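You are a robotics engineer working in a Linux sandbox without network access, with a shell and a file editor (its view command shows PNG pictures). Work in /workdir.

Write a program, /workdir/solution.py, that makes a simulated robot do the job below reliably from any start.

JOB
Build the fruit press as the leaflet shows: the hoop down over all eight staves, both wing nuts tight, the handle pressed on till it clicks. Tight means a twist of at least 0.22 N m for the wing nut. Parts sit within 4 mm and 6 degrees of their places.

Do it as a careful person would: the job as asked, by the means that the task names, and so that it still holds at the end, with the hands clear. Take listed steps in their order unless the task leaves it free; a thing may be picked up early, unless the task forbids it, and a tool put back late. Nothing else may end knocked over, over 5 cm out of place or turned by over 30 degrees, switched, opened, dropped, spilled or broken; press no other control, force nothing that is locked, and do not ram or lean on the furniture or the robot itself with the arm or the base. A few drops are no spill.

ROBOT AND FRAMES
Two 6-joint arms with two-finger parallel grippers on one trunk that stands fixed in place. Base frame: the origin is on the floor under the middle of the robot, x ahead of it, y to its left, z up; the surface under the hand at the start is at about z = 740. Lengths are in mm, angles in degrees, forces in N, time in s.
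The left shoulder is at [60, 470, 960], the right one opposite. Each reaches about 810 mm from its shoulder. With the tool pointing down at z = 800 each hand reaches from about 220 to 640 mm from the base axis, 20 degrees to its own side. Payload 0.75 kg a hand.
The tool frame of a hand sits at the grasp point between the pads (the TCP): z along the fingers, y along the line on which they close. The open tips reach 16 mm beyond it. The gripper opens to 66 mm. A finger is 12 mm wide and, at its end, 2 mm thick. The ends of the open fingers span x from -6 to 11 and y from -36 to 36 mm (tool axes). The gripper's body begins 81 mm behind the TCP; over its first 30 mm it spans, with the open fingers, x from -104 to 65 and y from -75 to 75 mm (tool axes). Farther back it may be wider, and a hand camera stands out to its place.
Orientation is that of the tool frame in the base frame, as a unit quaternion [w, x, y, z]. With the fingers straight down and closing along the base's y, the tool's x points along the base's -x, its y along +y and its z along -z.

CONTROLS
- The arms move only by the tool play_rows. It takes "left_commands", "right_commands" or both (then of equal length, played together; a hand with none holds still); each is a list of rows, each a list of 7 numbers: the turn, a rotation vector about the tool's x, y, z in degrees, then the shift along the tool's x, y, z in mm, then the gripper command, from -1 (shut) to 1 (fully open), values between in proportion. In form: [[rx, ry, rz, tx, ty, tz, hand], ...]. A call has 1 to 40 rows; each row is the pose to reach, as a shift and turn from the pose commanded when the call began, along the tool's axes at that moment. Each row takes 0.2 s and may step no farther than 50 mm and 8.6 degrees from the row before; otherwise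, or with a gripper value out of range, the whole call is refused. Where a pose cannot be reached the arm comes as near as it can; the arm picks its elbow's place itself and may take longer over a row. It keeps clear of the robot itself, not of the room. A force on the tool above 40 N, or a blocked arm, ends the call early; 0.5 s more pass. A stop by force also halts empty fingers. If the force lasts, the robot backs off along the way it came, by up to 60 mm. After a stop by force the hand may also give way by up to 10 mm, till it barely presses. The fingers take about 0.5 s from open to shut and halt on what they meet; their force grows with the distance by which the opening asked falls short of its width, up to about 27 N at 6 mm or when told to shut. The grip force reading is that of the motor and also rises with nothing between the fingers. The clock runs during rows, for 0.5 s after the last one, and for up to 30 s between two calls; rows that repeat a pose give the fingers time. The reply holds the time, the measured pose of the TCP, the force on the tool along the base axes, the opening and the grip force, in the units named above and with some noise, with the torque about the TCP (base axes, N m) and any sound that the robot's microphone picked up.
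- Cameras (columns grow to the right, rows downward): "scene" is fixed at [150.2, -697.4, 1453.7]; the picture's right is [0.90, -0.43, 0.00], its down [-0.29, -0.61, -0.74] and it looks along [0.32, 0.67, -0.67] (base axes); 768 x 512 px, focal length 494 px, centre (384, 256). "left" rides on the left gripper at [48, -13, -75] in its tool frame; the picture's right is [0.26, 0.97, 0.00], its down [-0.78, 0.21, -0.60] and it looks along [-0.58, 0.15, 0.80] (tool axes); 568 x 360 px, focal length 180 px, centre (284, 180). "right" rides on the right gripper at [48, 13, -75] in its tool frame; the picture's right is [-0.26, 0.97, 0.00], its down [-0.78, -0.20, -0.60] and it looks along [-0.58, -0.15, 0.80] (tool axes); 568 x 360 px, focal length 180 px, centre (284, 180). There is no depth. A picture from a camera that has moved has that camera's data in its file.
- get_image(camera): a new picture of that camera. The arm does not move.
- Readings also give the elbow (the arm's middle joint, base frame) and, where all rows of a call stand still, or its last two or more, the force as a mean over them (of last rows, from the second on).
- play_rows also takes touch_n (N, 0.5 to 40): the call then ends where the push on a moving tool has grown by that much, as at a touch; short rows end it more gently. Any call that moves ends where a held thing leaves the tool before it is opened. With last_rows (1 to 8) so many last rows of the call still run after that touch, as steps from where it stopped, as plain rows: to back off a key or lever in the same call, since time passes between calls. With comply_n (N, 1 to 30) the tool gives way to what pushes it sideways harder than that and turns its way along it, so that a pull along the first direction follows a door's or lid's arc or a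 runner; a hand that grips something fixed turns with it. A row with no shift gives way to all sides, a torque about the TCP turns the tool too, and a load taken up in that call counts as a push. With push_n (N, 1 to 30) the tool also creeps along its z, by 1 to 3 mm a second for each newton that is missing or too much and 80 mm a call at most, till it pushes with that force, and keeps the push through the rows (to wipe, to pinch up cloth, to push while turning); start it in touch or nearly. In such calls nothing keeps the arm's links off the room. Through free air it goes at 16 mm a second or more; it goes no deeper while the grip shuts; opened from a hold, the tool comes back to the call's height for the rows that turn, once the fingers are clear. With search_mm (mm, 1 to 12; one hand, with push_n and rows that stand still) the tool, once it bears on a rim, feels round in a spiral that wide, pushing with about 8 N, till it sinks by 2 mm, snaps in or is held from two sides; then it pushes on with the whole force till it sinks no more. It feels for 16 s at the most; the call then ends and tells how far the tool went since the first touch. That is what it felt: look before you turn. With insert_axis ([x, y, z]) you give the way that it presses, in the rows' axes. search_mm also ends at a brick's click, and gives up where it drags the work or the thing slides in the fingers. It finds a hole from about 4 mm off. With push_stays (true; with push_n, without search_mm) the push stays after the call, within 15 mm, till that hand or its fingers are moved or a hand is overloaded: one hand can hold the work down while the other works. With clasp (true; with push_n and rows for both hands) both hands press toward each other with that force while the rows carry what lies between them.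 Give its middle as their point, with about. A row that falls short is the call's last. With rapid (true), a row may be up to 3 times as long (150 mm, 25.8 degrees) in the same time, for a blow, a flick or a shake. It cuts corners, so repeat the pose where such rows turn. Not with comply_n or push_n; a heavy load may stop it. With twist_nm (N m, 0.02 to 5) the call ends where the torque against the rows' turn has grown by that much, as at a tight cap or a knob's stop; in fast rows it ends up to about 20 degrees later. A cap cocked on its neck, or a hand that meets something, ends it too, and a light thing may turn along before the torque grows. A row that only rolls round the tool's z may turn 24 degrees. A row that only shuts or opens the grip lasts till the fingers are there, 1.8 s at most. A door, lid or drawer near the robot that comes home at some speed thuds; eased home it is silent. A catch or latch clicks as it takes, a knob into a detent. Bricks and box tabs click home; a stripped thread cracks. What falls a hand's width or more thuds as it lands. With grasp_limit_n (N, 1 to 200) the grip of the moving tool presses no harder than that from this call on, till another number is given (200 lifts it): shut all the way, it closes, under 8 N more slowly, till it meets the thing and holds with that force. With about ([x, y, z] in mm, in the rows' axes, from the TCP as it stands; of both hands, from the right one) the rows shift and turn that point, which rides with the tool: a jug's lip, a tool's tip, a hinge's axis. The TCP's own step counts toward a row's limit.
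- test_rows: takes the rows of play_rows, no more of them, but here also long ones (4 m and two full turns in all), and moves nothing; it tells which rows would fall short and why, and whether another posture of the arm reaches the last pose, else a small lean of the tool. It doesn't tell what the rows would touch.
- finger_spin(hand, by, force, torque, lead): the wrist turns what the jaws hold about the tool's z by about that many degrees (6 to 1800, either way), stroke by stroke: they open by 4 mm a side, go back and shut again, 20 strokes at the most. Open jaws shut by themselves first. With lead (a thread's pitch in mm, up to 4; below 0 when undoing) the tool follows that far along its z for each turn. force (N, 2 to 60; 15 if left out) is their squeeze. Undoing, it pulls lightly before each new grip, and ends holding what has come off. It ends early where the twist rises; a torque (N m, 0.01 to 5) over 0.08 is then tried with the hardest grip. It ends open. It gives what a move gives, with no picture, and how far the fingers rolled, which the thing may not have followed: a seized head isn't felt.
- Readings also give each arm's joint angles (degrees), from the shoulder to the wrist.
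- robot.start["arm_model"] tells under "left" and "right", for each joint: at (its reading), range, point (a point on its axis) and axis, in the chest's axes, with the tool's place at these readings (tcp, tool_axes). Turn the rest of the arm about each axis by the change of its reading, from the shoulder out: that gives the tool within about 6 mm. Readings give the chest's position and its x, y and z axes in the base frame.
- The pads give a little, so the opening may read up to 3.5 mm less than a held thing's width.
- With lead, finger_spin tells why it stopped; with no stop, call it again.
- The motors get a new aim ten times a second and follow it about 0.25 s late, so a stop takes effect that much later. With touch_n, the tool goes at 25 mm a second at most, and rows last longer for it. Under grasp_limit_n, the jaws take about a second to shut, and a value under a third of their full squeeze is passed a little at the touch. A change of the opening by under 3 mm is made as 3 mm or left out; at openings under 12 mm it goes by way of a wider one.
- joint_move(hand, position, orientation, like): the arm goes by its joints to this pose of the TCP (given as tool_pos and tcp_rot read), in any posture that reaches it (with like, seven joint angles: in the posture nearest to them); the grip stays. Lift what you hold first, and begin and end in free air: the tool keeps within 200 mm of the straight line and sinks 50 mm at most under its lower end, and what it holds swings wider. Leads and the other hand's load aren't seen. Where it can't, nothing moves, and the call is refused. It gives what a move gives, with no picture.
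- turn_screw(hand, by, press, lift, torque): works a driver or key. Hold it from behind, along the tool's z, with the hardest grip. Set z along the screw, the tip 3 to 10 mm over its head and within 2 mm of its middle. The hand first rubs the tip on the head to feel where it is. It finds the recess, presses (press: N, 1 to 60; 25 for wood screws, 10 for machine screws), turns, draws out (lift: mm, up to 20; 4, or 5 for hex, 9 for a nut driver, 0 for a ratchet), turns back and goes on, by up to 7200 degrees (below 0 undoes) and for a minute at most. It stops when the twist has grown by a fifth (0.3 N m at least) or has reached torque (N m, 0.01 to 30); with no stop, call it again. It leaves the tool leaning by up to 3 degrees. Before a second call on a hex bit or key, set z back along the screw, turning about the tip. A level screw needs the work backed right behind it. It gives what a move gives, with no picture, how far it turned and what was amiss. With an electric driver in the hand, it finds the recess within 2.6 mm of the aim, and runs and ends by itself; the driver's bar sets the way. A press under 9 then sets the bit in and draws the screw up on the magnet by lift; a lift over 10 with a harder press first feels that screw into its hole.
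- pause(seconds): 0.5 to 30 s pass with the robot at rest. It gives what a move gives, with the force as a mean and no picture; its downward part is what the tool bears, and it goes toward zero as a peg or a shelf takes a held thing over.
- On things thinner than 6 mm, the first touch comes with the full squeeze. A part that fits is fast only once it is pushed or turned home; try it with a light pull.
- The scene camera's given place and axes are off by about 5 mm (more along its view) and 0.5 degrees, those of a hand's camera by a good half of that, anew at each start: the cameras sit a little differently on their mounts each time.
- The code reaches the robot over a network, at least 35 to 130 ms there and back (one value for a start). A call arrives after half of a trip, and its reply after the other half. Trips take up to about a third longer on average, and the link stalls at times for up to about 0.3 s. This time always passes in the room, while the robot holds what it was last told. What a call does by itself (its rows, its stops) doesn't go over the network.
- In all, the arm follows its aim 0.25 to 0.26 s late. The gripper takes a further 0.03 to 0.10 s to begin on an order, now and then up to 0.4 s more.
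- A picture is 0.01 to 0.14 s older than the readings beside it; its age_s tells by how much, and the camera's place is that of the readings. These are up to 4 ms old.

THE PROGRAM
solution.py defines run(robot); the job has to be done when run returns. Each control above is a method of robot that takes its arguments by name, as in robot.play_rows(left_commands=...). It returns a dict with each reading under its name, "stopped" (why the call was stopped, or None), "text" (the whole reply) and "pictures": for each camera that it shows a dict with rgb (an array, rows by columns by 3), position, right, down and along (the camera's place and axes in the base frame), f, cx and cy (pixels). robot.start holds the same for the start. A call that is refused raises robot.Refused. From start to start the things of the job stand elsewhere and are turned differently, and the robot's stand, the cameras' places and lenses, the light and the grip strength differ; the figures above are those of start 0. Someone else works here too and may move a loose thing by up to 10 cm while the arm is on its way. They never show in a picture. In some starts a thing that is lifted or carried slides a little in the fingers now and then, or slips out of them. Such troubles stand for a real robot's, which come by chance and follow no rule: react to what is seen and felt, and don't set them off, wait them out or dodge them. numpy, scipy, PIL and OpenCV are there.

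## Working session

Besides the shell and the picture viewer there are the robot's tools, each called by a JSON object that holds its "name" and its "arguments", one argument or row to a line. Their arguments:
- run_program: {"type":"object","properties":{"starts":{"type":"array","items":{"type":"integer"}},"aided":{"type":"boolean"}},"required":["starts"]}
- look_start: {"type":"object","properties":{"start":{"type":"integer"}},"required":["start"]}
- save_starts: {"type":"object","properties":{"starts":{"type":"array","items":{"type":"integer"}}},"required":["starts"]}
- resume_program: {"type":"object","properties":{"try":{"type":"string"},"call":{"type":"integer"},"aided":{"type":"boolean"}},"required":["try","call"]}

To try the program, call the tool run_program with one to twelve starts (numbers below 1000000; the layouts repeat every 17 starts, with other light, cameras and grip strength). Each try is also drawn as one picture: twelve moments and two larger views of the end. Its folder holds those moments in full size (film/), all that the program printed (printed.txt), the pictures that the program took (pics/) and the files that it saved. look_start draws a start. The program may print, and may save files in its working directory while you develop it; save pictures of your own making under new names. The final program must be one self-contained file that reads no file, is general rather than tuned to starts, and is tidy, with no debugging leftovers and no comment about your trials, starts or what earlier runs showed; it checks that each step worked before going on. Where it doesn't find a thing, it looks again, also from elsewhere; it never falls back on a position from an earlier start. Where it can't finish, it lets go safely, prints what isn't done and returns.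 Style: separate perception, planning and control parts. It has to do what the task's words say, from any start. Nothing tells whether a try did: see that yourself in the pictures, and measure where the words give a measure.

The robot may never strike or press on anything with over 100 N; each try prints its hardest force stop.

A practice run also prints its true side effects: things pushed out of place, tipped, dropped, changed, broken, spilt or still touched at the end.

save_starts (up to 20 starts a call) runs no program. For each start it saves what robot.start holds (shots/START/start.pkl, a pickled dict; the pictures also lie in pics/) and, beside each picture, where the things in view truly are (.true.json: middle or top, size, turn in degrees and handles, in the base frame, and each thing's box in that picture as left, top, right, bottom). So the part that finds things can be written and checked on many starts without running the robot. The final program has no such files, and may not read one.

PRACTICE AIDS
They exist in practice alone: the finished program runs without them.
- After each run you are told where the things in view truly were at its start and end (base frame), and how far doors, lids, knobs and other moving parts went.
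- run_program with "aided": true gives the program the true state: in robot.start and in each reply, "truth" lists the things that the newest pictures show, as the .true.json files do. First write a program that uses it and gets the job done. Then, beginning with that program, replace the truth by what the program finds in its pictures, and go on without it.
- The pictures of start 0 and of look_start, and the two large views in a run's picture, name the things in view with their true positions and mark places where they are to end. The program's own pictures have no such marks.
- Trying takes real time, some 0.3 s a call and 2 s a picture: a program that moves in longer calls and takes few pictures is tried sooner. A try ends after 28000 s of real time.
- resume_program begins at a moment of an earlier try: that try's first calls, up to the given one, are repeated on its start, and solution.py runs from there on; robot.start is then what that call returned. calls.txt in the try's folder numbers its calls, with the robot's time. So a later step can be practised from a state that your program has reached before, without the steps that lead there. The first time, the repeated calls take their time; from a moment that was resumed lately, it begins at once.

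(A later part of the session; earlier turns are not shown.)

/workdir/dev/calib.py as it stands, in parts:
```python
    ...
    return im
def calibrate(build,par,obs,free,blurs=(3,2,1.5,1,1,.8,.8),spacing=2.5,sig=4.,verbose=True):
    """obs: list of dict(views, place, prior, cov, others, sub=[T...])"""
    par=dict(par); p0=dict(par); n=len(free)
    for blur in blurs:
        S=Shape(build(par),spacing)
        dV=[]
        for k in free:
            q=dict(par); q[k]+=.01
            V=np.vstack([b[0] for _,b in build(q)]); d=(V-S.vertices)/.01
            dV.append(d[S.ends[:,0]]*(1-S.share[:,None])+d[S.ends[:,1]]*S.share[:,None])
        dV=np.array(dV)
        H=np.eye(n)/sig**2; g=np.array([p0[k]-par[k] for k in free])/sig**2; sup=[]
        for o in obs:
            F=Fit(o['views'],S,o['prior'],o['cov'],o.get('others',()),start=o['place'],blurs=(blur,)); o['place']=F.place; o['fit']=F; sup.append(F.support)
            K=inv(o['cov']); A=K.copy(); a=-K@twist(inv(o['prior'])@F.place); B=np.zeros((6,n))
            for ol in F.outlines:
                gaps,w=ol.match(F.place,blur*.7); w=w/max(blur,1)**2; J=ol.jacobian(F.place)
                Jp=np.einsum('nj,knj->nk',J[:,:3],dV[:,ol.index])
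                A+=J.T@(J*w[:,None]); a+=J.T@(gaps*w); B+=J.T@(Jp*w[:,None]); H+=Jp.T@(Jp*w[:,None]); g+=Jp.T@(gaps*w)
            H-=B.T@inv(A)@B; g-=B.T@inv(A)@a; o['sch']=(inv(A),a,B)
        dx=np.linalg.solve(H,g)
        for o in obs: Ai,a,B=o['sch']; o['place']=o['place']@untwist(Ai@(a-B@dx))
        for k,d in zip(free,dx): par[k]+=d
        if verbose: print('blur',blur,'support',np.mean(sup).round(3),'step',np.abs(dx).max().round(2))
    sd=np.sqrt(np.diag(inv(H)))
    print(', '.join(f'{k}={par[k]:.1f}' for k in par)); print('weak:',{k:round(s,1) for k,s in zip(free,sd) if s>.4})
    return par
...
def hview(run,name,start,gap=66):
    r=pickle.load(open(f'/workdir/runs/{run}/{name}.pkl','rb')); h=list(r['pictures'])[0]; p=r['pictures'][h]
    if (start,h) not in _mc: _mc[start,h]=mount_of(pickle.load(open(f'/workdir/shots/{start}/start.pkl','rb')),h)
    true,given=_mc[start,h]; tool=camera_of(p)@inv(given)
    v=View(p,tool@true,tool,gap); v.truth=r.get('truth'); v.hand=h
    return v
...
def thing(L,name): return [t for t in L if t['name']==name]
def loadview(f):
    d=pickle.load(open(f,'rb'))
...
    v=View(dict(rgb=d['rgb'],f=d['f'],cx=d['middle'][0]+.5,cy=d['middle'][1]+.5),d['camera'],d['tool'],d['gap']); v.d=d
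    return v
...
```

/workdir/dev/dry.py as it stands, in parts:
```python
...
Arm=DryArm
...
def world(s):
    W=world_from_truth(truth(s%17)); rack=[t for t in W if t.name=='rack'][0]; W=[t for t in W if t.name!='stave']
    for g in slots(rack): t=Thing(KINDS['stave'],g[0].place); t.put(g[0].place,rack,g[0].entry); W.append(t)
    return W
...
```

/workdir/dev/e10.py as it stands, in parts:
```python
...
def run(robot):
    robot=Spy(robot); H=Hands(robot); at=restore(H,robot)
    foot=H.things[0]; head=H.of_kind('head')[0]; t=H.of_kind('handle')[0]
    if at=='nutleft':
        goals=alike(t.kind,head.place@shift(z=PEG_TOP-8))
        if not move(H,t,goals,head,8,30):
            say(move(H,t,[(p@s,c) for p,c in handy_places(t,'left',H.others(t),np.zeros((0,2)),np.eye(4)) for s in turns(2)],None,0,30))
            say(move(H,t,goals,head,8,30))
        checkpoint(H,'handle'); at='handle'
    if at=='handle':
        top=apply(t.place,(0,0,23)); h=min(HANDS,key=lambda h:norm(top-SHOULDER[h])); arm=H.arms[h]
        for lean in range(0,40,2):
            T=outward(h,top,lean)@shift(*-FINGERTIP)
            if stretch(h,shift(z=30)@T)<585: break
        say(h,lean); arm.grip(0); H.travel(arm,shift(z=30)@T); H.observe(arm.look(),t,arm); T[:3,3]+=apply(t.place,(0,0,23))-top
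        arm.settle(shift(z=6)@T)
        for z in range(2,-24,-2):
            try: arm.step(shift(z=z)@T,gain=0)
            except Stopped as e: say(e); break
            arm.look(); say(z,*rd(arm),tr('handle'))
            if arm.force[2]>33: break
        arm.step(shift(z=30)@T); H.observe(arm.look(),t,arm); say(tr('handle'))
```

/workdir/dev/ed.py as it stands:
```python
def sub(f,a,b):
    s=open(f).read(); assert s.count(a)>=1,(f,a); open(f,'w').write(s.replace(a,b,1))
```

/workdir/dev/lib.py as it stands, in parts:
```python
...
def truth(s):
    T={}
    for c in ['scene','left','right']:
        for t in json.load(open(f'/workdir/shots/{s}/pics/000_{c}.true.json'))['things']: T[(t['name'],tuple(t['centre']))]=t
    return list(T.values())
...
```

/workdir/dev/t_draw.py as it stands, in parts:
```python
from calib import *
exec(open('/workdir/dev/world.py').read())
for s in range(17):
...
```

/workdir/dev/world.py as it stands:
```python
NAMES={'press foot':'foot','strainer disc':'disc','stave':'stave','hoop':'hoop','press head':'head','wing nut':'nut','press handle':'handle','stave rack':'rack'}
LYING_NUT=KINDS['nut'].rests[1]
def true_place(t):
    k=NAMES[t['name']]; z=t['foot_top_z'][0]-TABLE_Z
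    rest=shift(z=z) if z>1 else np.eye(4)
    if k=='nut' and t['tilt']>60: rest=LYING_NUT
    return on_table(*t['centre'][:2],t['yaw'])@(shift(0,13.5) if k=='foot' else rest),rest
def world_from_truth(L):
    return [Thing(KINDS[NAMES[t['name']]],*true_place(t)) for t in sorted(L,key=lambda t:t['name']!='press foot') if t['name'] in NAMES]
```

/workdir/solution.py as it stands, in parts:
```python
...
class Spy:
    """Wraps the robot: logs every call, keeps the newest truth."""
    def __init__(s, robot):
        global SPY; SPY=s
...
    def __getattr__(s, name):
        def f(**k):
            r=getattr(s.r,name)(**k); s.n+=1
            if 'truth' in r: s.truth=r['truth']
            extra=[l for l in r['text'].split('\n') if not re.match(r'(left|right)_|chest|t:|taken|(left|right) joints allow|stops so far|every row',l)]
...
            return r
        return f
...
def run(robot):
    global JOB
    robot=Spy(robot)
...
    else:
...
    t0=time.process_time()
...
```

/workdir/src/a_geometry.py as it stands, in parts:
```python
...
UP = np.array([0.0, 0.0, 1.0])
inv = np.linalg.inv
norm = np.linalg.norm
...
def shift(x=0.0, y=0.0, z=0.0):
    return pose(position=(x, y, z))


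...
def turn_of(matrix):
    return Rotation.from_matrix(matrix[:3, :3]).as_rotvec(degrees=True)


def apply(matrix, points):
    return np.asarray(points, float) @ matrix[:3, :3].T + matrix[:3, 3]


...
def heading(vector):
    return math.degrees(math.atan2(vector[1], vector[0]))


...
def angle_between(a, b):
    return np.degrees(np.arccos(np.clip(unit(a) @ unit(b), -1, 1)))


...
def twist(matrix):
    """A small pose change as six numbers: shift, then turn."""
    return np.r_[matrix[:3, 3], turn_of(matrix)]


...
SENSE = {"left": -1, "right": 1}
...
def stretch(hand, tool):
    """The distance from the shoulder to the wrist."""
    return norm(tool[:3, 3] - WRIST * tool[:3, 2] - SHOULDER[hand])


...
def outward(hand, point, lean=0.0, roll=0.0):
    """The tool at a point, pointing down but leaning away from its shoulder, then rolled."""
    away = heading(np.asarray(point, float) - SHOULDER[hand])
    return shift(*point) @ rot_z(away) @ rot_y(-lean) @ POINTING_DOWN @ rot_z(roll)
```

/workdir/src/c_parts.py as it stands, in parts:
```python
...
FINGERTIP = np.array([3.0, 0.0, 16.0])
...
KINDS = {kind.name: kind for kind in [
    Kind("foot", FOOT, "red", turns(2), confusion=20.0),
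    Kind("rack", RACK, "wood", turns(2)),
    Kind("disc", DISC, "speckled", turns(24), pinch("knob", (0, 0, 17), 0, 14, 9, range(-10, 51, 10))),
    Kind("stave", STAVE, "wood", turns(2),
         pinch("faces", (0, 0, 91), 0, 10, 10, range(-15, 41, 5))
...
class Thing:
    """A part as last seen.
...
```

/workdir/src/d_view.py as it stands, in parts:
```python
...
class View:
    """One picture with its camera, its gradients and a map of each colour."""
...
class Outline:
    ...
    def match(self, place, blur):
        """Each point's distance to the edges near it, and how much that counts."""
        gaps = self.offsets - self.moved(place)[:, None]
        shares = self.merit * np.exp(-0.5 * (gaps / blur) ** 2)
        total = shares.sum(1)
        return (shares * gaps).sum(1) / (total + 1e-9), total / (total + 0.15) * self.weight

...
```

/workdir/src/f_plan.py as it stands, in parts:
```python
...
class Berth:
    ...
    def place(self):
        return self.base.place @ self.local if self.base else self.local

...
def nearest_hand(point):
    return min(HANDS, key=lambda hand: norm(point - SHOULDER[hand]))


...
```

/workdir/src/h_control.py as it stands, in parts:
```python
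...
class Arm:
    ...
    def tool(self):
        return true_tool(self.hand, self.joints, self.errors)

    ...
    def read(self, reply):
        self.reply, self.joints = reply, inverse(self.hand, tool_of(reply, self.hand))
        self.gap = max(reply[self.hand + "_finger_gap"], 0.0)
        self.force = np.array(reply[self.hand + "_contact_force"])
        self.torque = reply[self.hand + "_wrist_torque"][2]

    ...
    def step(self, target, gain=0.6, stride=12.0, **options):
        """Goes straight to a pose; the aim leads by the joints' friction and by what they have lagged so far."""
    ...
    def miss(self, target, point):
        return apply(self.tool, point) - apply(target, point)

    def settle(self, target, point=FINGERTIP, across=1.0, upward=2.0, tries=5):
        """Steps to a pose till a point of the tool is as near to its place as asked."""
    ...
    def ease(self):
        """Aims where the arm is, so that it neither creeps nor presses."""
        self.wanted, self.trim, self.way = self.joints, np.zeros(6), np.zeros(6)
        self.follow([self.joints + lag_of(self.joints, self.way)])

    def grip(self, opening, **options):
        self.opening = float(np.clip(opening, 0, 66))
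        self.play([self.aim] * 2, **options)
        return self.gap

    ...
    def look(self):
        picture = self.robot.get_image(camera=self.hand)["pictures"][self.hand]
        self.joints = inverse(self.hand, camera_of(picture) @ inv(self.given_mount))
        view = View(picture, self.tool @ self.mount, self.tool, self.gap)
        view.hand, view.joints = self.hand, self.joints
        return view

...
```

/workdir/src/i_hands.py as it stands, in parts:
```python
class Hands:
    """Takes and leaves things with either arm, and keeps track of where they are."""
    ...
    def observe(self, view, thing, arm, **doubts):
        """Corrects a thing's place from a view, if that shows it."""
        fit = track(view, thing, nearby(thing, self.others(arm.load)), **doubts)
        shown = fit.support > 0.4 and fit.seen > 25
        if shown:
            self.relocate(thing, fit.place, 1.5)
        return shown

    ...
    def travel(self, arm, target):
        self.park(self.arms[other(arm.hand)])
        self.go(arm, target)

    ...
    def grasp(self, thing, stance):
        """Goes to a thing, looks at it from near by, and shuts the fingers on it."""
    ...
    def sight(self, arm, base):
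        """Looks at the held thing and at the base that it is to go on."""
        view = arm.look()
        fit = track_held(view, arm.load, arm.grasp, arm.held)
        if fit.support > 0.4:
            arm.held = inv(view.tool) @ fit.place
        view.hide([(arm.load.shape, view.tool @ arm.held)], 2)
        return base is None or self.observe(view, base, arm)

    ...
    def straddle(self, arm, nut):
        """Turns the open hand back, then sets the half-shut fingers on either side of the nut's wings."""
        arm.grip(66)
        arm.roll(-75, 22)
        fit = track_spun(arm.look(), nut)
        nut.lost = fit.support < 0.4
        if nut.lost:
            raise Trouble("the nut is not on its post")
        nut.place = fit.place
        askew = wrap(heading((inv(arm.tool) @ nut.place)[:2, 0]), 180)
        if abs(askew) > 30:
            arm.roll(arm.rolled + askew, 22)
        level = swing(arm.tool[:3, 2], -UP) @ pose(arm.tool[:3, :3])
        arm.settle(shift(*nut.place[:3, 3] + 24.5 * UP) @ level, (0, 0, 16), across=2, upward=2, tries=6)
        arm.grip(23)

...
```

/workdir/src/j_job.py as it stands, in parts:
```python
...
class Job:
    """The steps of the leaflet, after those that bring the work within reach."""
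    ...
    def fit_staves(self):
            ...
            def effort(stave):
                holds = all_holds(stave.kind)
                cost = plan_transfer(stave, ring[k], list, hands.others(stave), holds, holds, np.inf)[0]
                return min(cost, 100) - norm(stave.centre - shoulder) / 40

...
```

```bash
cd /workdir && cp dev/devtools.py dev/old_devtools.txt && cat > dev/devtools.py <<'E'


import pickle, time, os, glob
np.set_printoptions(precision=1, suppress=True, linewidth=200)
exec(open('/workdir/dev/world.py').read())
class Spy:
    """Wraps the robot: logs every call, keeps the newest truth."""
    def __init__(s, robot):
        global SPY; SPY=s
        s.r=robot; s.start=robot.start; s.Refused=robot.Refused; s.truth=robot.start.get('truth'); s.n=0; s.out=open('log.txt','w')
    def __getattr__(s, name):
        def f(**k):
            r=getattr(s.r,name)(**k); s.n+=1
            if 'truth' in r: s.truth=r['truth']
            extra=[l for l in r['text'].split('\n') if not re.match(r'(left|right)_|chest|t:|taken|(left|right) joints allow|stops so far|every row',l)]
            keys=[k for k in r if not re.match(r'(left|right)_|chest|t$|text|stopped|pictures|truth',k)]
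            if extra or keys: log('   #',name,extra,{k:r[k] for k in keys})
            return r
        return f
def log(*a): _print(SPY.n,*[round(float(x),2) if isinstance(x,(float,np.floating)) else x for x in a],file=SPY.out,flush=True)
_print=print
def print(*a): log('!!',*a); _print(SPY.n,*a,flush=True)
def keep(view,name,**k):
    ok,png=cv2.imencode('.png',view.rgb.astype(np.uint8))
    pickle.dump(dict(png=png,camera=view.camera,tool=view.tool,gap=view.gap,f=view.f,middle=view.middle,hand=view.hand,joints=view.joints,truth=SPY.truth,**k),open(name+'.view','wb'))
def shape_name(s): return [k for k in KINDS if KINDS[k].shape is s][0]
def tr(name,near):
    L=sorted([t for t in SPY.truth or [] if NAMES.get(t['name'])==name],key=lambda t:norm(t['centre']-near))[:1]
    return [(t['centre'],t['yaw'],t['tilt']) for t in L]
QUIET=[0]
def wrapf(owner,name,before=None,after=None,quiet=False):
    f=owner[name] if isinstance(owner,dict) else getattr(owner,name)
    def g(*a,**k):
        if before: before(*a,**k)
        QUIET[0]+=quiet
        try: r=f(*a,**k)
        finally: QUIET[0]-=quiet
        if after: after(r,*a,**k)
        return r
    if isinstance(owner,dict): owner[name]=g
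    else: setattr(owner,name,g)
G=globals()
def a_track(f,view,thing,others,*a,**k):
    if QUIET[0]: return
    log('track',thing.name,f.support,int(f.seen),'moved',apply(f.place,thing.shape.centre)-thing.centre,turn_of(f.place@inv(thing.place)))
    keep(view,f'{SPY.n:04d}_{thing.name}',kind=thing.name,prior=thing.place,rest=thing.rest,doubt=thing.doubt,place=f.place,others=[(shape_name(s),p) for s,p in others],hidden=np.packbits(view.hidden))
def a_held(f,view,thing,grasp,held):
    log('held',thing.name,f.support,int(f.seen),twist(inv(view.tool)@f.place@grasp.tool))
    keep(view,f'{SPY.n:04d}_held_{thing.name}',kind=thing.name,prior=view.tool@held,grasp=grasp.tool,place=f.place,others=[])
def a_spun(f,view,nut,*a):
    log('spun',f.support,f.place[:3,3],heading(f.place[:2,0]),tr('nut',nut.centre)); keep(view,f'{SPY.n:04d}_spun',kind='nut',prior=nut.place,place=f.place,others=[])
def a_find(t,kind,views,things,**k):
    log('find',kind.name,len(views),t and (t.centre,round(heading(t.place[:2,0])),round(angle_between(t.place[:3,2],UP)),tr(kind.name,t.centre)))
    for v in views:
        if not hasattr(v,'kept'): v.kept=1; keep(v,f'{v.n:04d}_look')
def a_look(v,*a): v.n=SPY.n
wrapf(G,'track',after=a_track); wrapf(G,'track_held',after=a_held); wrapf(G,'track_spun',after=a_spun); wrapf(G,'find',after=a_find,quiet=True)
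wrapf(G,'calibrate',after=lambda e,*a:log('errors',e),quiet=True); wrapf(Arm,'look',after=a_look)
def a_step(r,arm,target,*a,**k):
    p=apply(arm.held,(0,0,0)) if arm.load else FINGERTIP
    log('  step to',apply(target,p),'miss',arm.miss(target,p),'F',arm.force,'gap',arm.gap)
wrapf(Arm,'step',after=a_step)
wrapf(Arm,'grip',after=lambda r,arm,o,**k:log('  grip',o,r))
wrapf(Arm,'roll',after=lambda r,arm,*a,**k:log('  roll',arm.rolled,SENSE[arm.hand]*arm.joints[5],'T',arm.torque,'F',arm.force,'z',apply(arm.tool,(0,0,16))))
wrapf(Arm,'haul',after=lambda r,arm,t,f:log('  haul',f,arm.force,apply(arm.tool,FINGERTIP)))
wrapf(Hands,'grasp',before=lambda H,t,s:log('== GRASP',t.name,s.hand,s.grasp.name,s.grasp.lean,s.grasp.skew,'cost',s.cost,'open',s.opening,t.centre))
wrapf(Hands,'leave',before=lambda H,s:log('== LEAVE',s.berth.base and s.berth.base.name,'cost',s.cost,'open',s.opening,s.place[:3,3]))
def a_check(r,H,arm,t): log('== LEFT',t.name,t.centre,round(heading(t.place[:2,0])),tr(t.name,t.centre),'foot',tr('foot',t.centre))
wrapf(Hands,'check',after=a_check)
def save(J):
    H=J.hands; T=H.things
    things=[{**{k:v for k,v in t.__dict__.items() if k not in('kind','shape','seat')},'seat':T.index(t.seat) if t.seat else None} for t in T]
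    arms={h:{k:v for k,v in a.__dict__.items() if k not in('robot','load','grasp','reply')} for h,a in H.arms.items()}
    pickle.dump(dict(things=things,arms=arms,front=H.front,steps=len(J.steps),n=SPY.n),open(f'ckpt_{SPY.n}.pkl','wb')); log('checkpoint')
wrapf(G,'plan_transfer',before=lambda *a:(save(JOB) if SPY.n!=getattr(JOB,'saved',0) and not any(x.load for x in JOB.hands.arms.values()) else 0,setattr(JOB,'saved',SPY.n)))
wrapf(Job,'persist',before=lambda J,step:(log('===== STEP',step.__name__),J.hands.things and save(J)))
wrapf(Hands,'screw',before=lambda *a:save(JOB)); wrapf(Hands,'draw',before=lambda *a:save(JOB))
def run(robot):
    global JOB
    robot=Spy(robot)
    if robot.start.get('t',9)<1: JOB=Job(robot)
    else:
        d=pickle.load(open('/workdir/runs/'+open('/workdir/dev/resume.txt').read().strip(),'rb')); SPY.n=d['n']
        Arm.__init__=lambda s,r,h:s.__dict__.update(d['arms'][h],robot=r,load=None,grasp=None)
        JOB=Job(robot); H=JOB.hands; H.front=d['front']; JOB.steps=JOB.steps[-d['steps']:]
        H.things=[Thing(KINDS[t['name']],t['place']) for t in d['things']]
        for t,p in zip(H.things,d['things']): t.__dict__.update(p); t.seat=None if p['seat'] is None else H.things[p['seat']]
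    t0=time.process_time()
    try: JOB.run()
    finally: log('cpu',time.process_time()-t0)
E
cat > dev/e12.py <<'E'
def press(H,t):
    save(JOB)
    top=apply(t.place,(0,0,23)); h=nearest_hand(top); arm=H.arms[h]
    for lean in range(0,40,2):
        T=outward(h,top,lean)@shift(*-FINGERTIP)
        if stretch(h,shift(z=30)@T)<580: break
    log('press',h,lean); arm.grip(0); H.travel(arm,shift(z=30)@T); H.observe(arm.look(),t,arm,shifts=3); T[:3,3]+=apply(t.place,(0,0,23))-top
    arm.settle(shift(z=6)@T)
    for z in range(2,-30,-2):
        try: arm.step(shift(z=z)@T,gain=0)
        except Stopped as e: log(e); break
        arm.look(); log('z',z,tr('handle',t.centre))
        if arm.force[2]>33: break
    arm.ease(); arm.step(shift(z=30)@T); H.observe(arm.look(),t,arm,shifts=3); log(tr('handle',t.centre),tr('head',t.centre),t.place[:3,3],t.seat.place[:3,3])
Hands.press=press
E
python3 - <<'E'
import sys; sys.path.insert(0,'dev')
from ed import sub
sub('dev/calib.py',"    d=pickle.load(open(f,'rb'))\n    v=View(dict(rgb=d['rgb']","    d=pickle.load(open(f,'rb'))\n    if 'png' in d: d['rgb']=cv2.imdecode(d['png'],1)\n    v=View(dict(rgb=d['rgb']")
E
dev/build.sh dev/devtools.py dev/e12.py; df -h /workdir | tail -1; du -sh runs
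```

```text
2053 solution.py
/dev/vda        252G  2.5G   79G   3% /
994M	runs
```

{"name": "run_program", "arguments": {
  "starts": [0,3,6,10],
  "aided": true
}}

```text
start 0: the program ran to its end; ended at 172 s after 100 calls; force stops 0; side effects: none; picture: runs/034_start0/film.png
truly, at the start (base frame, mm): press foot middle [540.0, -41.0, 845.0], turned 98.0 degrees; strainer disc middle [303.0, -124.0, 753.0], turned -71.0 degrees; stave middle [486.0, 291.0, 802.0], turned -103.0 degrees; stave middle [535.0, 279.0, 802.0], turned -103.0 degrees; stave middle [583.0, 268.0, 802.0], turned -103.0 degrees; stave middle [632.0, 256.0, 802.0], turned -103.0 degrees; stave middle [470.0, 223.0, 802.0], turned -103.0 degrees; stave middle [518.0, 211.0, 802.0], turned -103.0 degrees; stave middle [567.0, 200.0, 802.0], turned -103.0 degrees; stave middle [615.0, 188.0, 802.0], turned -103.0 degrees; hoop middle [345.0, -319.0, 749.0], turned 178.0 degrees; press head middle [570.0, -291.0, 800.0], turned 32.0 degrees; wing nut middle [324.0, -25.0, 749.0], turned 119.0 degrees; wing nut middle [561.0, 119.0, 749.0], turned -157.0 degrees; press handle middle [329.0, 181.0, 751.0], turned 97.0 degrees; stave rack middle [551.0, 240.0, 753.0], turned -103.0 degrees
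truly, at the end (base frame, mm): press foot middle [540.0, -41.0, 845.0], turned 98.0 degrees; strainer disc middle [303.0, -124.0, 753.0], turned -71.0 degrees; stave middle [486.0, 291.0, 802.0], turned -103.0 degrees; stave middle [535.0, 279.0, 802.0], turned -103.0 degrees; stave middle [583.0, 268.0, 802.0], turned -103.0 degrees; stave middle [632.0, 256.0, 802.0], turned -103.0 degrees; stave middle [470.0, 223.0, 802.0], turned -103.0 degrees; stave middle [518.0, 211.0, 802.0], turned -103.0 degrees; stave middle [567.0, 200.0, 802.0], turned -103.0 degrees; stave middle [615.0, 188.0, 802.0], turned -103.0 degrees; hoop middle [345.0, -319.0, 749.0], turned 178.0 degrees; press head middle [570.0, -291.0, 800.0], turned 32.0 degrees; wing nut middle [528.0, -452.0, 748.0], turned -52.0 degrees; wing nut middle [561.0, 119.0, 749.0], turned -157.0 degrees; press handle middle [329.0, 181.0, 751.0], turned 97.0 degrees
65 Trying again: the nut is not where it was.
99 Stopped, because the nut is nowhere to be seen. Not done: laying out the nuts, drawing the foot near, the strainer disc, the staves, the hoop, the head, the wing nuts, the handle.

start 3: the program ran to its end; ended at 1138 s after 942 calls; force stops 0; side effects: fp head is still touched; picture: runs/034_start3/film.png
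truly, at the start (base frame, mm): press foot middle [456.0, -8.0, 845.0], turned -86.0 degrees; strainer disc middle [278.0, -75.0, 753.0], turned 179.0 degrees; stave middle [318.0, 235.0, 802.0], turned -92.0 degrees; stave middle [368.0, 233.0, 802.0], turned -92.0 degrees; stave middle [418.0, 231.0, 802.0], turned -92.0 degrees; stave middle [468.0, 229.0, 802.0], turned -92.0 degrees; stave middle [315.0, 165.0, 802.0], turned -92.0 degrees; stave middle [365.0, 163.0, 802.0], turned -92.0 degrees; stave middle [415.0, 161.0, 802.0], turned -92.0 degrees; stave middle [465.0, 159.0, 802.0], turned -92.0 degrees; hoop middle [324.0, -318.0, 749.0], turned 105.0 degrees; press head middle [624.0, -315.0, 800.0], turned 83.0 degrees; wing nut middle [461.0, -228.0, 749.0], turned -115.0 degrees; wing nut middle [287.0, 51.0, 749.0], turned 43.0 degrees; press handle middle [584.0, 225.0, 751.0], turned -4.0 degrees; stave rack middle [392.0, 197.0, 753.0], turned -92.0 degrees
truly, at the end (base frame, mm): press foot middle [341.0, -25.0, 845.0], turned -81.0 degrees; strainer disc middle [356.0, -21.0, 803.0], turned 106.0 degrees; stave middle [315.0, 8.0, 840.0], turned -126.0 degrees; stave middle [388.0, 22.0, 840.0], turned 144.0 degrees; stave middle [346.0, 32.0, 840.0], turned 9.0 degrees; stave middle [409.0, -15.0, 840.0], turned 99.0 degrees; stave middle [320.0, -69.0, 840.0], turned -36.0 degrees; stave middle [405.0, -52.0, 842.0], turned -126.0 degrees; stave middle [303.0, -31.0, 840.0], turned -81.0 degrees; stave middle [357.0, -74.0, 842.0], turned -171.0 degrees; hoop middle [330.0, -47.0, 856.0], turned -38.0 degrees; press head middle [217.0, -442.0, 1053.0], turned 56.0 degrees; wing nut middle [404.0, -465.0, 751.0], turned -89.0 degrees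; press handle middle [584.0, 225.0, 751.0], turned -4.0 degrees; stave rack middle [390.0, 197.0, 753.0], turned -93.0 degrees
654 Trying again: the head does not go in.
777 Trying again: the head does not go in.
901 Trying again: the head does not go in.
941 Stopped, because the head is nowhere to be seen. Not done: the head, the wing nuts, the handle.

start 6: the program ran to its end; ended at 403 s after 196 calls; force stops 1, the hardest at 42 N; side effects: none; picture: runs/034_start6/film.png
truly, at the start (base frame, mm): press foot middle [532.0, -54.0, 845.0], turned 101.0 degrees; strainer disc middle [304.0, -36.0, 753.0], turned 93.0 degrees; stave middle [380.0, 201.0, 802.0], turned -92.0 degrees; stave middle [430.0, 199.0, 802.0], turned -92.0 degrees; stave middle [480.0, 198.0, 802.0], turned -92.0 degrees; stave middle [529.0, 196.0, 802.0], turned -92.0 degrees; stave middle [377.0, 131.0, 802.0], turned -92.0 degrees; stave middle [427.0, 129.0, 802.0], turned -92.0 degrees; stave middle [477.0, 128.0, 802.0], turned -92.0 degrees; stave middle [527.0, 126.0, 802.0], turned -92.0 degrees; hoop middle [342.0, -363.0, 749.0], turned 17.0 degrees; press head middle [590.0, -448.0, 800.0], turned -109.0 degrees; wing nut middle [356.0, -215.0, 749.0], turned 101.0 degrees; wing nut middle [304.0, 166.0, 749.0], turned 85.0 degrees; press handle middle [627.0, 323.0, 751.0], turned 90.0 degrees; stave rack middle [453.0, 164.0, 753.0], turned -92.0 degrees
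truly, at the end (base frame, mm): press foot middle [532.0, -54.0, 845.0], turned 101.0 degrees; strainer disc middle [304.0, -36.0, 753.0], turned 93.0 degrees; stave middle [380.0, 201.0, 802.0], turned -92.0 degrees; stave middle [430.0, 199.0, 802.0], turned -92.0 degrees; stave middle [480.0, 198.0, 802.0], turned -92.0 degrees; stave middle [529.0, 196.0, 802.0], turned -92.0 degrees; stave middle [377.0, 131.0, 802.0], turned -92.0 degrees; stave middle [427.0, 129.0, 802.0], turned -92.0 degrees; stave middle [477.0, 128.0, 802.0], turned -92.0 degrees; stave middle [527.0, 126.0, 802.0], turned -92.0 degrees; hoop middle [342.0, -363.0, 749.0], turned 17.0 degrees; press head middle [590.0, -448.0, 800.0], turned -109.0 degrees; wing nut middle [500.0, -306.0, 749.0], turned -105.0 degrees; wing nut middle [546.0, 438.0, 749.0], turned -59.0 degrees; press handle middle [627.0, 323.0, 751.0], turned 90.0 degrees
94 Trying again: stopped in row 1 (right hand): the force on the tool passed its limit at 42 N (the readings are from after the stop); the commanded pose is now the measured one.
102 Trying again: the nut is not where it was.
115 Trying again: the nut is not where it was.
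128 Trying again: the nut is not where it was.
140 Trying again: the nut is not where it was.
152 Trying again: the nut is not where it was.
164 Trying again: the nut is not where it was.
176 Trying again: the nut is not where it was.
188 Trying again: the nut is not where it was.
195 Stopped, because the nut could not be put in its place. Not done: laying out the nuts, drawing the foot near, the strainer disc, the staves, the hoop, the head, the wing nuts, the handle.

start 10: the program ran to its end; ended at 636 s after 430 calls; force stops 0; side effects: none; picture: runs/034_start10/film.png
truly, at the start (base frame, mm): press foot middle [486.0, -39.0, 845.0], turned -87.0 degrees; strainer disc middle [293.0, -161.0, 753.0], turned 17.0 degrees; stave middle [446.0, 212.0, 802.0], turned -67.0 degrees; stave middle [492.0, 231.0, 802.0], turned -67.0 degrees; stave middle [538.0, 251.0, 802.0], turned -67.0 degrees; stave middle [584.0, 271.0, 802.0], turned -67.0 degrees; stave middle [474.0, 147.0, 802.0], turned -67.0 degrees; stave middle [520.0, 167.0, 802.0], turned -67.0 degrees; stave middle [566.0, 187.0, 802.0], turned -67.0 degrees; stave middle [612.0, 206.0, 802.0], turned -67.0 degrees; hoop middle [340.0, -330.0, 749.0], turned 92.0 degrees; press head middle [602.0, -334.0, 800.0], turned -118.0 degrees; wing nut middle [273.0, -30.0, 749.0], turned 48.0 degrees; wing nut middle [402.0, 375.0, 749.0], turned 133.0 degrees; press handle middle [304.0, 302.0, 751.0], turned -100.0 degrees; stave rack middle [529.0, 209.0, 753.0], turned -67.0 degrees
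truly, at the end (base frame, mm): press foot middle [338.0, -13.0, 845.0], turned -79.0 degrees; strainer disc middle [488.0, -263.0, 753.0], turned -100.0 degrees; stave middle [446.0, 212.0, 802.0], turned -67.0 degrees; stave middle [492.0, 231.0, 802.0], turned -67.0 degrees; stave middle [538.0, 251.0, 802.0], turned -67.0 degrees; stave middle [584.0, 271.0, 802.0], turned -67.0 degrees; stave middle [474.0, 147.0, 802.0], turned -67.0 degrees; stave middle [520.0, 167.0, 802.0], turned -67.0 degrees; stave middle [566.0, 187.0, 802.0], turned -67.0 degrees; stave middle [612.0, 206.0, 802.0], turned -67.0 degrees; hoop middle [340.0, -330.0, 749.0], turned 92.0 degrees; press head middle [646.0, -360.0, 800.0], turned -89.0 degrees; wing nut middle [402.0, -525.0, 751.0], turned -134.0 degrees; wing nut middle [406.0, 376.0, 751.0], turned -103.0 degrees; press handle middle [304.0, 302.0, 751.0], turned -100.0 degrees
236 Trying again: the fingers did not get the disc.
257 Trying again: the fingers did not get the disc.
278 Trying again: the fingers did not get the disc.
299 Trying again: the fingers did not get the disc.
321 Trying again: the fingers did not get the disc.
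342 Trying again: the fingers did not get the disc.
363 Trying again: the fingers did not get the disc.
384 Trying again: the fingers did not get the disc.
406 Trying again: the fingers did not get the disc.
427 Trying again: the fingers did not get the disc.
429 Stopped, because the disc could not be put in its place. Not done: the strainer disc, the staves, the hoop, the head, the wing nuts, the handle.
```

```bash
cd /workdir && cut -c1-190 runs/034_start0/log.txt | awk '$1>=28' | grep -v "step to" | head -60; echo; awk '$1>=78 && $1<=115' runs/034_start6/log.txt | cut -c1-190
```

```text
28    # play_rows [] {"right joints allow a turn about the tool's z of": [260.0, -80.0]}
29    # play_rows [] {"right joints allow a turn about the tool's z of": [310.0, -40.0]}
30    # get_image [] {'taken': ''}
30 track nut 0.74 87 moved [-4.1 -2.1 -1.5] [-0.1  0.2  0.8]
31    # play_rows [] {"right joints allow a turn about the tool's z of": [310.0, -40.0]}
32    # get_image [] {'taken': ''}
32 track nut 0.76 117 moved [0.2 0.2 1.4] [ 0.2 -0.2 -0.2]
33    # play_rows [] {"right joints allow a turn about the tool's z of": [310.0, -40.0]}
34    # play_rows [] {"right joints allow a turn about the tool's z of": [310.0, -40.0]}
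35    # play_rows [] {"right joints allow a turn about the tool's z of": [310.0, -40.0]}
36    # play_rows [] {"right joints allow a turn about the tool's z of": [310.0, -40.0]}
37    # play_rows [] {"right joints allow a turn about the tool's z of": [310.0, -40.0]}
38    # play_rows [] {"right joints allow a turn about the tool's z of": [310.0, -40.0]}
39    # play_rows [] {"right joints allow a turn about the tool's z of": [310.0, -40.0]}
40    # play_rows [] {"right joints allow a turn about the tool's z of": [310.0, -40.0]}
40   grip 0 40.5
41    # play_rows [] {"right joints allow a turn about the tool's z of": [310.0, -40.0]}
42    # play_rows [] {"right joints allow a turn about the tool's z of": [310.0, -40.0]}
43    # play_rows [] {"right joints allow a turn about the tool's z of": [310.0, -40.0]}
43 == LEAVE None cost 14.5 open 65 [ 539.  -443.1  749.2]
44    # play_rows [] {"right joints allow a turn about the tool's z of": [200.0, -140.0]}
45    # play_rows [] {"right joints allow a turn about the tool's z of": [200.0, -150.0]}
46    # get_image [] {'taken': ''}
46 held nut 0.64 108 [-2.8 -0.5  3.2  0.7 -1.7 -1.2]
47    # play_rows [] {"right joints allow a turn about the tool's z of": [200.0, -150.0]}
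48    # get_image [] {'taken': ''}
48 held nut 0.65 108 [-2.1 -0.5  2.2  0.2 -2.  -0.7]
49    # play_rows [] {"right joints allow a turn about the tool's z of": [200.0, -150.0]}
50    # play_rows [] {"right joints allow a turn about the tool's z of": [190.0, -150.0]}
51    # play_rows [] {"right joints allow a turn about the tool's z of": [190.0, -150.0]}
52    # play_rows [] {"right joints allow a turn about the tool's z of": [190.0, -150.0]}
53    # play_rows [] {"right joints allow a turn about the tool's z of": [200.0, -150.0]}
54    # play_rows [] {"right joints allow a turn about the tool's z of": [200.0, -150.0]}
54   grip 65 65.5
55    # play_rows [] {"right joints allow a turn about the tool's z of": [200.0, -150.0]}
56    # play_rows [] {"right joints allow a turn about the tool's z of": [200.0, -150.0]}
57    # get_image [] {'taken': ''}
57 track nut 0.36 79 moved [-6.8 -8.6  2. ] [-1.8  1.2  5.3]
58    # play_rows [] {"right joints allow a turn about the tool's z of": [170.0, -170.0]}
59    # get_image [] {'taken': ''}
59 track nut 0.38 60 moved [-4.2 -4.6 -1.5] [-0.7  0.6  0.2]
60    # play_rows [] {"right joints allow a turn about the tool's z of": [240.0, -100.0]}
61    # get_image [] {'taken': ''}
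61 track nut 0.29 65 moved [-5.1 -4.1 -2.9] [-1.   1.2  2.4]
62    # play_rows [] {"right joints allow a turn about the tool's z of": [100.0, -250.0]}
63    # get_image [] {'taken': ''}
63 track nut 0.42 58 moved [-2.6 -3.  -1.5] [ 0.1  0.5 -2.6]
63 == LEFT nut [ 527.4 -453.   747.7] -55 [([528.0, -452.0, 748.0], -52.0, 125)] foot [([540.0, -41.0, 845.0], 98.0, 0)]
63 checkpoint
63 == GRASP nut right tips -40 0.0 cost 5.66 open 51 [ 527.4 -453.   747.7]
64    # play_rows [] {"right joints allow a turn about the tool's z of": [320.0, -30.0]}
65    # get_image [] {'taken': ''}
65 track nut 0.27 106 moved [0.2 0.6 0.8] [-0.1 -0.5  0.2]
65 !! Trying again: the nut is not where it was.
66    # play_rows [] {"right joints allow a turn about the tool's z of": [320.0, -30.0]}
67    # play_rows [] {"right joints allow a turn about the tool's z of": [310.0, -30.0]}
68    # play_rows [] {"right joints allow a turn about the tool's z of": [170.0, -170.0]}
69    # get_image [] {'taken': ''}
70    # play_rows [] {"right joints allow a turn about the tool's z of": [240.0, -100.0]}
71    # get_image [] {'taken': ''}

78    # play_rows [] {"right joints allow a turn about the tool's z of": [300.0, -40.0]}
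78   step to [ 510.9 -318.1  753.2] miss [ 1.8 -0.4  0.8] F [-1.1 -0.5  1.7] gap 40.6
79    # play_rows [] {"right joints allow a turn about the tool's z of": [300.0, -40.0]}
79   step to [ 510.9 -318.1  753.2] miss [-0.7 -0.5  0.4] F [-3.3 -1.6  1.4] gap 40.6
80    # play_rows [] {"right joints allow a turn about the tool's z of": [300.0, -40.0]}
80   step to [ 510.9 -318.1  751.2] miss [-1.3 -0.7 -0.2] F [-3.2 -2.4  1.6] gap 40.6
81    # play_rows [] {"right joints allow a turn about the tool's z of": [300.0, -40.0]}
81   step to [ 510.9 -318.1  749.2] miss [-1.9  0.  -0.6] F [-3.9 -1.9  2.1] gap 40.6
82    # play_rows [] {"right joints allow a turn about the tool's z of": [300.0, -40.0]}
83    # play_rows [] {"right joints allow a turn about the tool's z of": [300.0, -40.0]}
83   grip 65 64.8
84    # play_rows [] {"right joints allow a turn about the tool's z of": [300.0, -40.0]}
84   step to [ 491.  -312.6  766.2] miss [ 1.7 -0.4  1.7] F [ 5.   1.9 -2.9] gap 64.8
85    # play_rows [] {"right joints allow a turn about the tool's z of": [300.0, -40.0]}
85   step to [ 485.4 -310.8  798.7] miss [ 0.5 -1.4  1.3] F [ 4.4  1.4 -2.5] gap 64.8
86    # get_image [] {'taken': ''}
86 track nut 0.78 85 moved [-2.6  1.1 -4.5] [-1.1  1.3 -1.4]
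86 == LEFT nut [ 497.4 -313.9  744.7] 73 [([500.0, -306.0, 749.0], -105.0, 90)] foot [([532.0, -54.0, 845.0], 101.0, 0)]
86 checkpoint
86 == GRASP nut right tips 50 0.0 cost 8.09 open 48 [ 497.4 -313.9  744.7]
87    # play_rows [] {"right joints allow a turn about the tool's z of": [230.0, -120.0]}
88    # get_image [] {'taken': ''}
88 track nut 0.65 99 moved [ 3.5 -1.2  2.1] [ 1.1 -1.1  6.5]
89    # play_rows [] {"right joints allow a turn about the tool's z of": [220.0, -130.0]}
89   step to [ 484.7 -312.1  762.1] miss [0.3 1.9 2.7] F [1.1 0.  2. ] gap 47.8
90    # get_image [] {'taken': ''}
90 track nut 0.62 112 moved [ 0.6  0.6 -1.1] [-0.   0.1 -1.4]
91    # play_rows [] {"right joints allow a turn about the tool's z of": [220.0, -130.0]}
91   step to [ 494.8 -313.2  749.6] miss [-2.7  3.1 -0.4] F [-2.8 -0.8  3. ] gap 47.8
92    # play_rows [] {"right joints allow a turn about the tool's z of": [220.0, -130.0]}
92   step to [ 494.8 -313.2  749.6] miss [-0.2 -0.4 -0.8] F [-2.5 -1.1  1.4] gap 47.8
93    # play_rows [] {"right joints allow a turn about the tool's z of": [210.0, -130.0]}
93   step to [ 501.  -314.5  741.9] miss [-4.4  2.5  4.7] F [-22.   -7.1  22. ] gap 45.6
94    # play_rows ['stopped in row 1 (right hand): the force on the tool passed its limit at 42 N (the readings are from after the stop); the commanded pose is now the measured one'] {"right
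94 !! Trying again: stopped in row 1 (right hand): the force on the tool passed its limit at 42 N (the readings are from after the stop); the commanded pose is now the measured one.
95    # play_rows [] {"right joints allow a turn about the tool's z of": [210.0, -130.0], 'stops so far': '1, the hardest at 42 N'}
96    # play_rows [] {"right joints allow a turn about the tool's z of": [220.0, -130.0], 'stops so far': '1, the hardest at 42 N'}
96   step to [ 474.  -304.8  780.6] miss [4.3 1.1 7.2] F [ 3.4  2.8 -4.2] gap 47.8
96 checkpoint
96 == GRASP nut right tips -40 0.0 cost 8.04 open 48 [ 501.5 -314.6  745.7]
97    # play_rows [] {"right joints allow a turn about the tool's z of": [30.0, -320.0], 'stops so far': '1, the hardest at 42 N'}
98    # play_rows [] {"right joints allow a turn about the tool's z of": [20.0, -320.0], 'stops so far': '1, the hardest at 42 N'}
99    # get_image [] {'taken': ''}
99 track nut 0.45 110 moved [1.3 0.8 3. ] [ 0.2 -0.2 -2. ]
100    # play_rows [] {"right joints allow a turn about the tool's z of": [20.0, -320.0], 'stops so far': '1, the hardest at 42 N'}
100   step to [ 484.4 -309.3  761.6] miss [-1.5  2.5  2.9] F [-3.2 -1.3  2.3] gap 47.8
101    # play_rows [] {"right joints allow a turn about the tool's z of": [20.0, -320.0], 'stops so far': '1, the hardest at 42 N'}
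101   step to [ 484.4 -309.3  761.6] miss [0.1 1.8 1.5] F [-3.7 -0.8  3.1] gap 47.8
102    # get_image [] {'taken': ''}
102 track nut 0.4 127 moved [-0.7  0.   0.3] [-0.1  0.1  0.5]
102 !! Trying again: the nut is not where it was.
103    # play_rows [] {"right joints allow a turn about the tool's z of": [20.0, -320.0], 'stops so far': '1, the hardest at 42 N'}
104    # play_rows [] {"right joints allow a turn about the tool's z of": [20.0, -320.0], 'stops so far': '1, the hardest at 42 N'}
104   step to [ 455.8 -299.7  791.3] miss [2.7 0.6 5.7] F [ 3.   1.3 -3.8] gap 47.8
105    # play_rows [] {"right joints allow a turn about the tool's z of": [170.0, -170.0], 'stops so far': '1, the hardest at 42 N'}
106    # get_image [] {'taken': ''}
107    # play_rows [] {"right joints allow a turn about the tool's z of": [240.0, -100.0], 'stops so far': '1, the hardest at 42 N'}
108    # get_image [] {'taken': ''}
109    # play_rows [] {"right joints allow a turn about the tool's z of": [100.0, -250.0], 'stops so far': '1, the hardest at 42 N'}
110    # get_image [] {'taken': ''}
110 find nut 3 (array([ 498.3, -313.2,  749.2]), -98, 90, [([500.0, -306.0, 749.0], -105.0, 90)])
110 checkpoint
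110 == GRASP nut right tips -45 0.0 cost 5.2 open 65 [ 498.3 -313.2  749.2]
111    # play_rows [] {"right joints allow a turn about the tool's z of": [30.0, -320.0], 'stops so far': '1, the hardest at 42 N'}
112    # get_image [] {'taken': ''}
112 track nut 0.42 107 moved [2.4 0.1 0. ] [-0.1  0.   6.8]
113    # play_rows [] {"right joints allow a turn about the tool's z of": [20.0, -330.0], 'stops so far': '1, the hardest at 42 N'}
113   step to [ 483.  -312.5  763.4] miss [-2.1  1.4  2.5] F [-3.3 -0.4  2.6] gap 64.8
114    # play_rows [] {"right joints allow a turn about the tool's z of": [20.0, -330.0], 'stops so far': '1, the hardest at 42 N'}
114   step to [ 483.  -312.5  763.4] miss [-0.9  2.2  0.9] F [-4.2 -0.9  4. ] gap 64.8
115    # get_image [] {'taken': ''}
115 track nut 0.33 127 moved [ 0.  -1.4  0.2] [-0.   0.  -0.4]
115 !! Trying again: the nut is not where it was.
```

```bash
cd /workdir && awk '$1>=210 && $1<=240' runs/034_start10/log.txt | cut -c1-190; grep -n "grip 0" runs/034_start10/log.txt | head; grep "== " runs/034_start10/log.txt | cut -c1-200 | head -20
```

```text
210    # get_image [] {'taken': ''}
210 track foot 0.69 560 moved [0.4 1.1 0.3] [-0.1  0.1 -0.1]
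211    # play_rows [] {"left joints allow a turn about the tool's z of": [110.0, -240.0]}
211   haul [0. 0. 0.] [0.4 0.4 2.9] [303.9  48.3 797.8]
212    # play_rows [] {"left joints allow a turn about the tool's z of": [110.0, -240.0]}
213    # play_rows [] {"left joints allow a turn about the tool's z of": [110.0, -240.0]}
213   grip 13 13.3
214    # play_rows [] {"left joints allow a turn about the tool's z of": [110.0, -240.0]}
214   step to [301.3  49.8 819.6] miss [ 1.5 -0.1 -0.3] F [ 2.6 -4.4 -2.6] gap 13.3
215    # play_rows [] {"left joints allow a turn about the tool's z of": [100.0, -240.0]}
215   step to [297.6  52.7 852.3] miss [ 0.   2.8 -2.2] F [-0.3  0.3 -2.8] gap 13.3
216    # get_image [] {'taken': ''}
216 track foot 0.71 852 moved [-0.2 -0.2 -0.5] [-0.1  0.  -0.1]
216 == LEFT foot [354.5 -15.6 846.3] 100 [([338.0, -13.0, 845.0], -79.0, 0)] foot [([338.0, -13.0, 845.0], -79.0, 0)]
216 ===== STEP fit_disc
216 checkpoint
216 checkpoint
216 == GRASP disc right knob 0 0.0 cost 0.64 open 38 [ 488.2 -268.   757.5]
217    # play_rows [] {"left joints allow a turn about the tool's z of": [170.0, -170.0]}
218    # play_rows [] {"right joints allow a turn about the tool's z of": [200.0, -140.0]}
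219    # get_image [] {'taken': ''}
219 track disc 0.73 165 moved [-0.1 -1.5 -0.4] [ 1.9 -0.2  0.2]
220    # play_rows [] {"right joints allow a turn about the tool's z of": [200.0, -140.0]}
220   step to [ 488.  -269.7  777.1] miss [ 22.3 -12.3  12.8] F [0.8 0.8 1.5] gap 38.1
221    # play_rows [] {"right joints allow a turn about the tool's z of": [200.0, -140.0]}
221   step to [ 488.  -269.7  777.1] miss [ 26.7 -29.6   7.5] F [0.9 0.9 1. ] gap 38.1
222    # get_image [] {'taken': ''}
222 track disc 0.7 155 moved [-0.8 -0.1 -0. ] [-0.2 -0.1  0.5]
223    # play_rows [] {"right joints allow a turn about the tool's z of": [200.0, -140.0]}
223   step to [ 487.3 -269.6  762.1] miss [ 28.9 -30.5   9.9] F [ 0.3 -0.2  1.7] gap 38.1
224    # play_rows [] {"right joints allow a turn about the tool's z of": [200.0, -140.0]}
224   step to [ 487.3 -269.6  762.1] miss [ 29.  -30.8   8.8] F [1.3 0.7 0.6] gap 38.1
225    # play_rows [] {"right joints allow a turn about the tool's z of": [200.0, -140.0]}
225   step to [ 487.3 -269.6  762.1] miss [ 29.2 -31.9   7.9] F [2.6 0.4 0.7] gap 38.1
226    # play_rows [] {"right joints allow a turn about the tool's z of": [200.0, -140.0]}
226   step to [ 487.3 -269.6  752.1] miss [ 27.5 -32.8  10. ] F [-1.8 -1.2  1.7] gap 38.1
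227    # play_rows [] {"right joints allow a turn about the tool's z of": [200.0, -140.0]}
227   step to [ 487.3 -269.6  752.1] miss [ 26.7 -33.3   7.2] F [-3.1 -1.3  1.3] gap 38.1
228    # play_rows [] {"right joints allow a turn about the tool's z of": [200.0, -140.0]}
228   step to [ 487.3 -269.6  752.1] miss [ 28.  -32.7   7.1] F [-2.2 -0.3  0.6] gap 38.1
229    # play_rows [] {"right joints allow a turn about the tool's z of": [200.0, -140.0]}
229   step to [ 487.3 -269.6  752.1] miss [ 27.9 -32.7   7.1] F [ 0.6 -0.3  1.6] gap 38.1
230    # play_rows [] {"right joints allow a turn about the tool's z of": [200.0, -140.0]}
230   step to [ 487.3 -269.6  752.1] miss [ 27.  -31.4   6.9] F [0.3 0.2 1.1] gap 38.1
231    # play_rows [] {"right joints allow a turn about the tool's z of": [200.0, -140.0]}
232    # play_rows [] {"right joints allow a turn about the tool's z of": [200.0, -140.0]}
232   grip 0 0.0
233    # play_rows [] {"right joints allow a turn about the tool's z of": [200.0, -140.0]}
234    # play_rows [] {"right joints allow a turn about the tool's z of": [200.0, -140.0]}
234   grip 38 37.9
235    # play_rows [] {"right joints allow a turn about the tool's z of": [200.0, -140.0]}
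235   step to [ 583.1 -377.3  821.2] miss [ 25.3 -45.7  15.6] F [ 1.   0.4 -3.1] gap 37.9
236    # play_rows [] {"right joints allow a turn about the tool's z of": [200.0, -140.0]}
236   step to [ 578.2 -379.4  853.8] miss [ 16.6 -39.6   9.4] F [ 6.5  0.  -1.1] gap 37.9
236 !! Trying again: the fingers did not get the disc.
237    # play_rows [] {"right joints allow a turn about the tool's z of": [200.0, -140.0]}
238    # play_rows [] {"right joints allow a turn about the tool's z of": [200.0, -140.0]}
238   step to [ 605.3 -471.8  922. ] miss [ 12.7 -50.2  14.1] F [ 0.9  0.2 -2.1] gap 37.9
238 checkpoint
238 == GRASP disc right knob 10 0.0 cost 0.79 open 38 [ 487.3 -269.6  757.1]
239    # play_rows [] {"right joints allow a turn about the tool's z of": [40.0, -300.0]}
240    # get_image [] {'taken': ''}
240 track disc 0.83 187 moved [2.4 1.4 0.2] [-0.1  0.8 -5.2]
66:41   grip 0 40.5
121:69   grip 0 40.6
174:95   grip 0 14.8
226:121   grip 0 6.9
351:184   grip 0 6.2
448:232   grip 0 0.0
489:253   grip 0 0.0
530:274   grip 0 0.0
571:295   grip 0 0.0
613:317   grip 0 0.0
0 ===== STEP find_parts
27 ===== STEP lay_out_nuts
27 == GRASP nut left tips -40 0.0 cost 2.11 open 65 [411.8 372.3 749.2]
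44 == LEAVE None cost 0.47 open 65 [410. 375. 740.]
56 == LEFT nut [411.3 374.7 746.9] -104 [([406.0, 376.0, 751.0], -103.0, 0)] foot [([486.0, -39.0, 845.0], -87.0, 0)]
56 == GRASP nut right tips 55 0.0 cost 1.14 open 57 [277.5 -33.8 749.2]
72 == LEAVE None cost 6.08 open 65 [ 395. -525.  740.]
85 == LEFT nut [ 396.2 -526.3  750.5] 47 [([402.0, -525.0, 751.0], -134.0, 0)] foot [([486.0, -39.0, 845.0], -87.0, 0)]
85 ===== STEP draw_foot
85 == GRASP disc right knob 0 0.0 cost 0.64 open 38 [ 295.7 -168.1  753. ]
98 == LEAVE None cost 3.17 open 38 [ 485. -270.  740.]
113 == LEFT disc [ 488.2 -268.   757.5] -65 [([488.0, -263.0, 753.0], -100.0, 0)] foot [([486.0, -39.0, 845.0], -87.0, 0)]
113 == GRASP foot right rim 20 0.0 cost 7.3 open 13 [503.6 -43.9 845.5]
173 == LEFT foot [ 389.6 -100.4  846.1] 106 [([374.0, -98.0, 845.0], -73.0, 0)] foot [([374.0, -98.0, 845.0], -73.0, 0)]
173 == GRASP foot left rim 0 0.0 cost 5.68 open 13 [ 389.6 -100.4  846.1]
216 == LEFT foot [354.5 -15.6 846.3] 100 [([338.0, -13.0, 845.0], -79.0, 0)] foot [([338.0, -13.0, 845.0], -79.0, 0)]
216 ===== STEP fit_disc
216 == GRASP disc right knob 0 0.0 cost 0.64 open 38 [ 488.2 -268.   757.5]
238 == GRASP disc right knob 10 0.0 cost 0.79 open 38 [ 487.3 -269.6  757.1]
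259 == GRASP disc right knob -10 0.0 cost 0.83 open 30 [ 489.3 -268.3  757.8]
```

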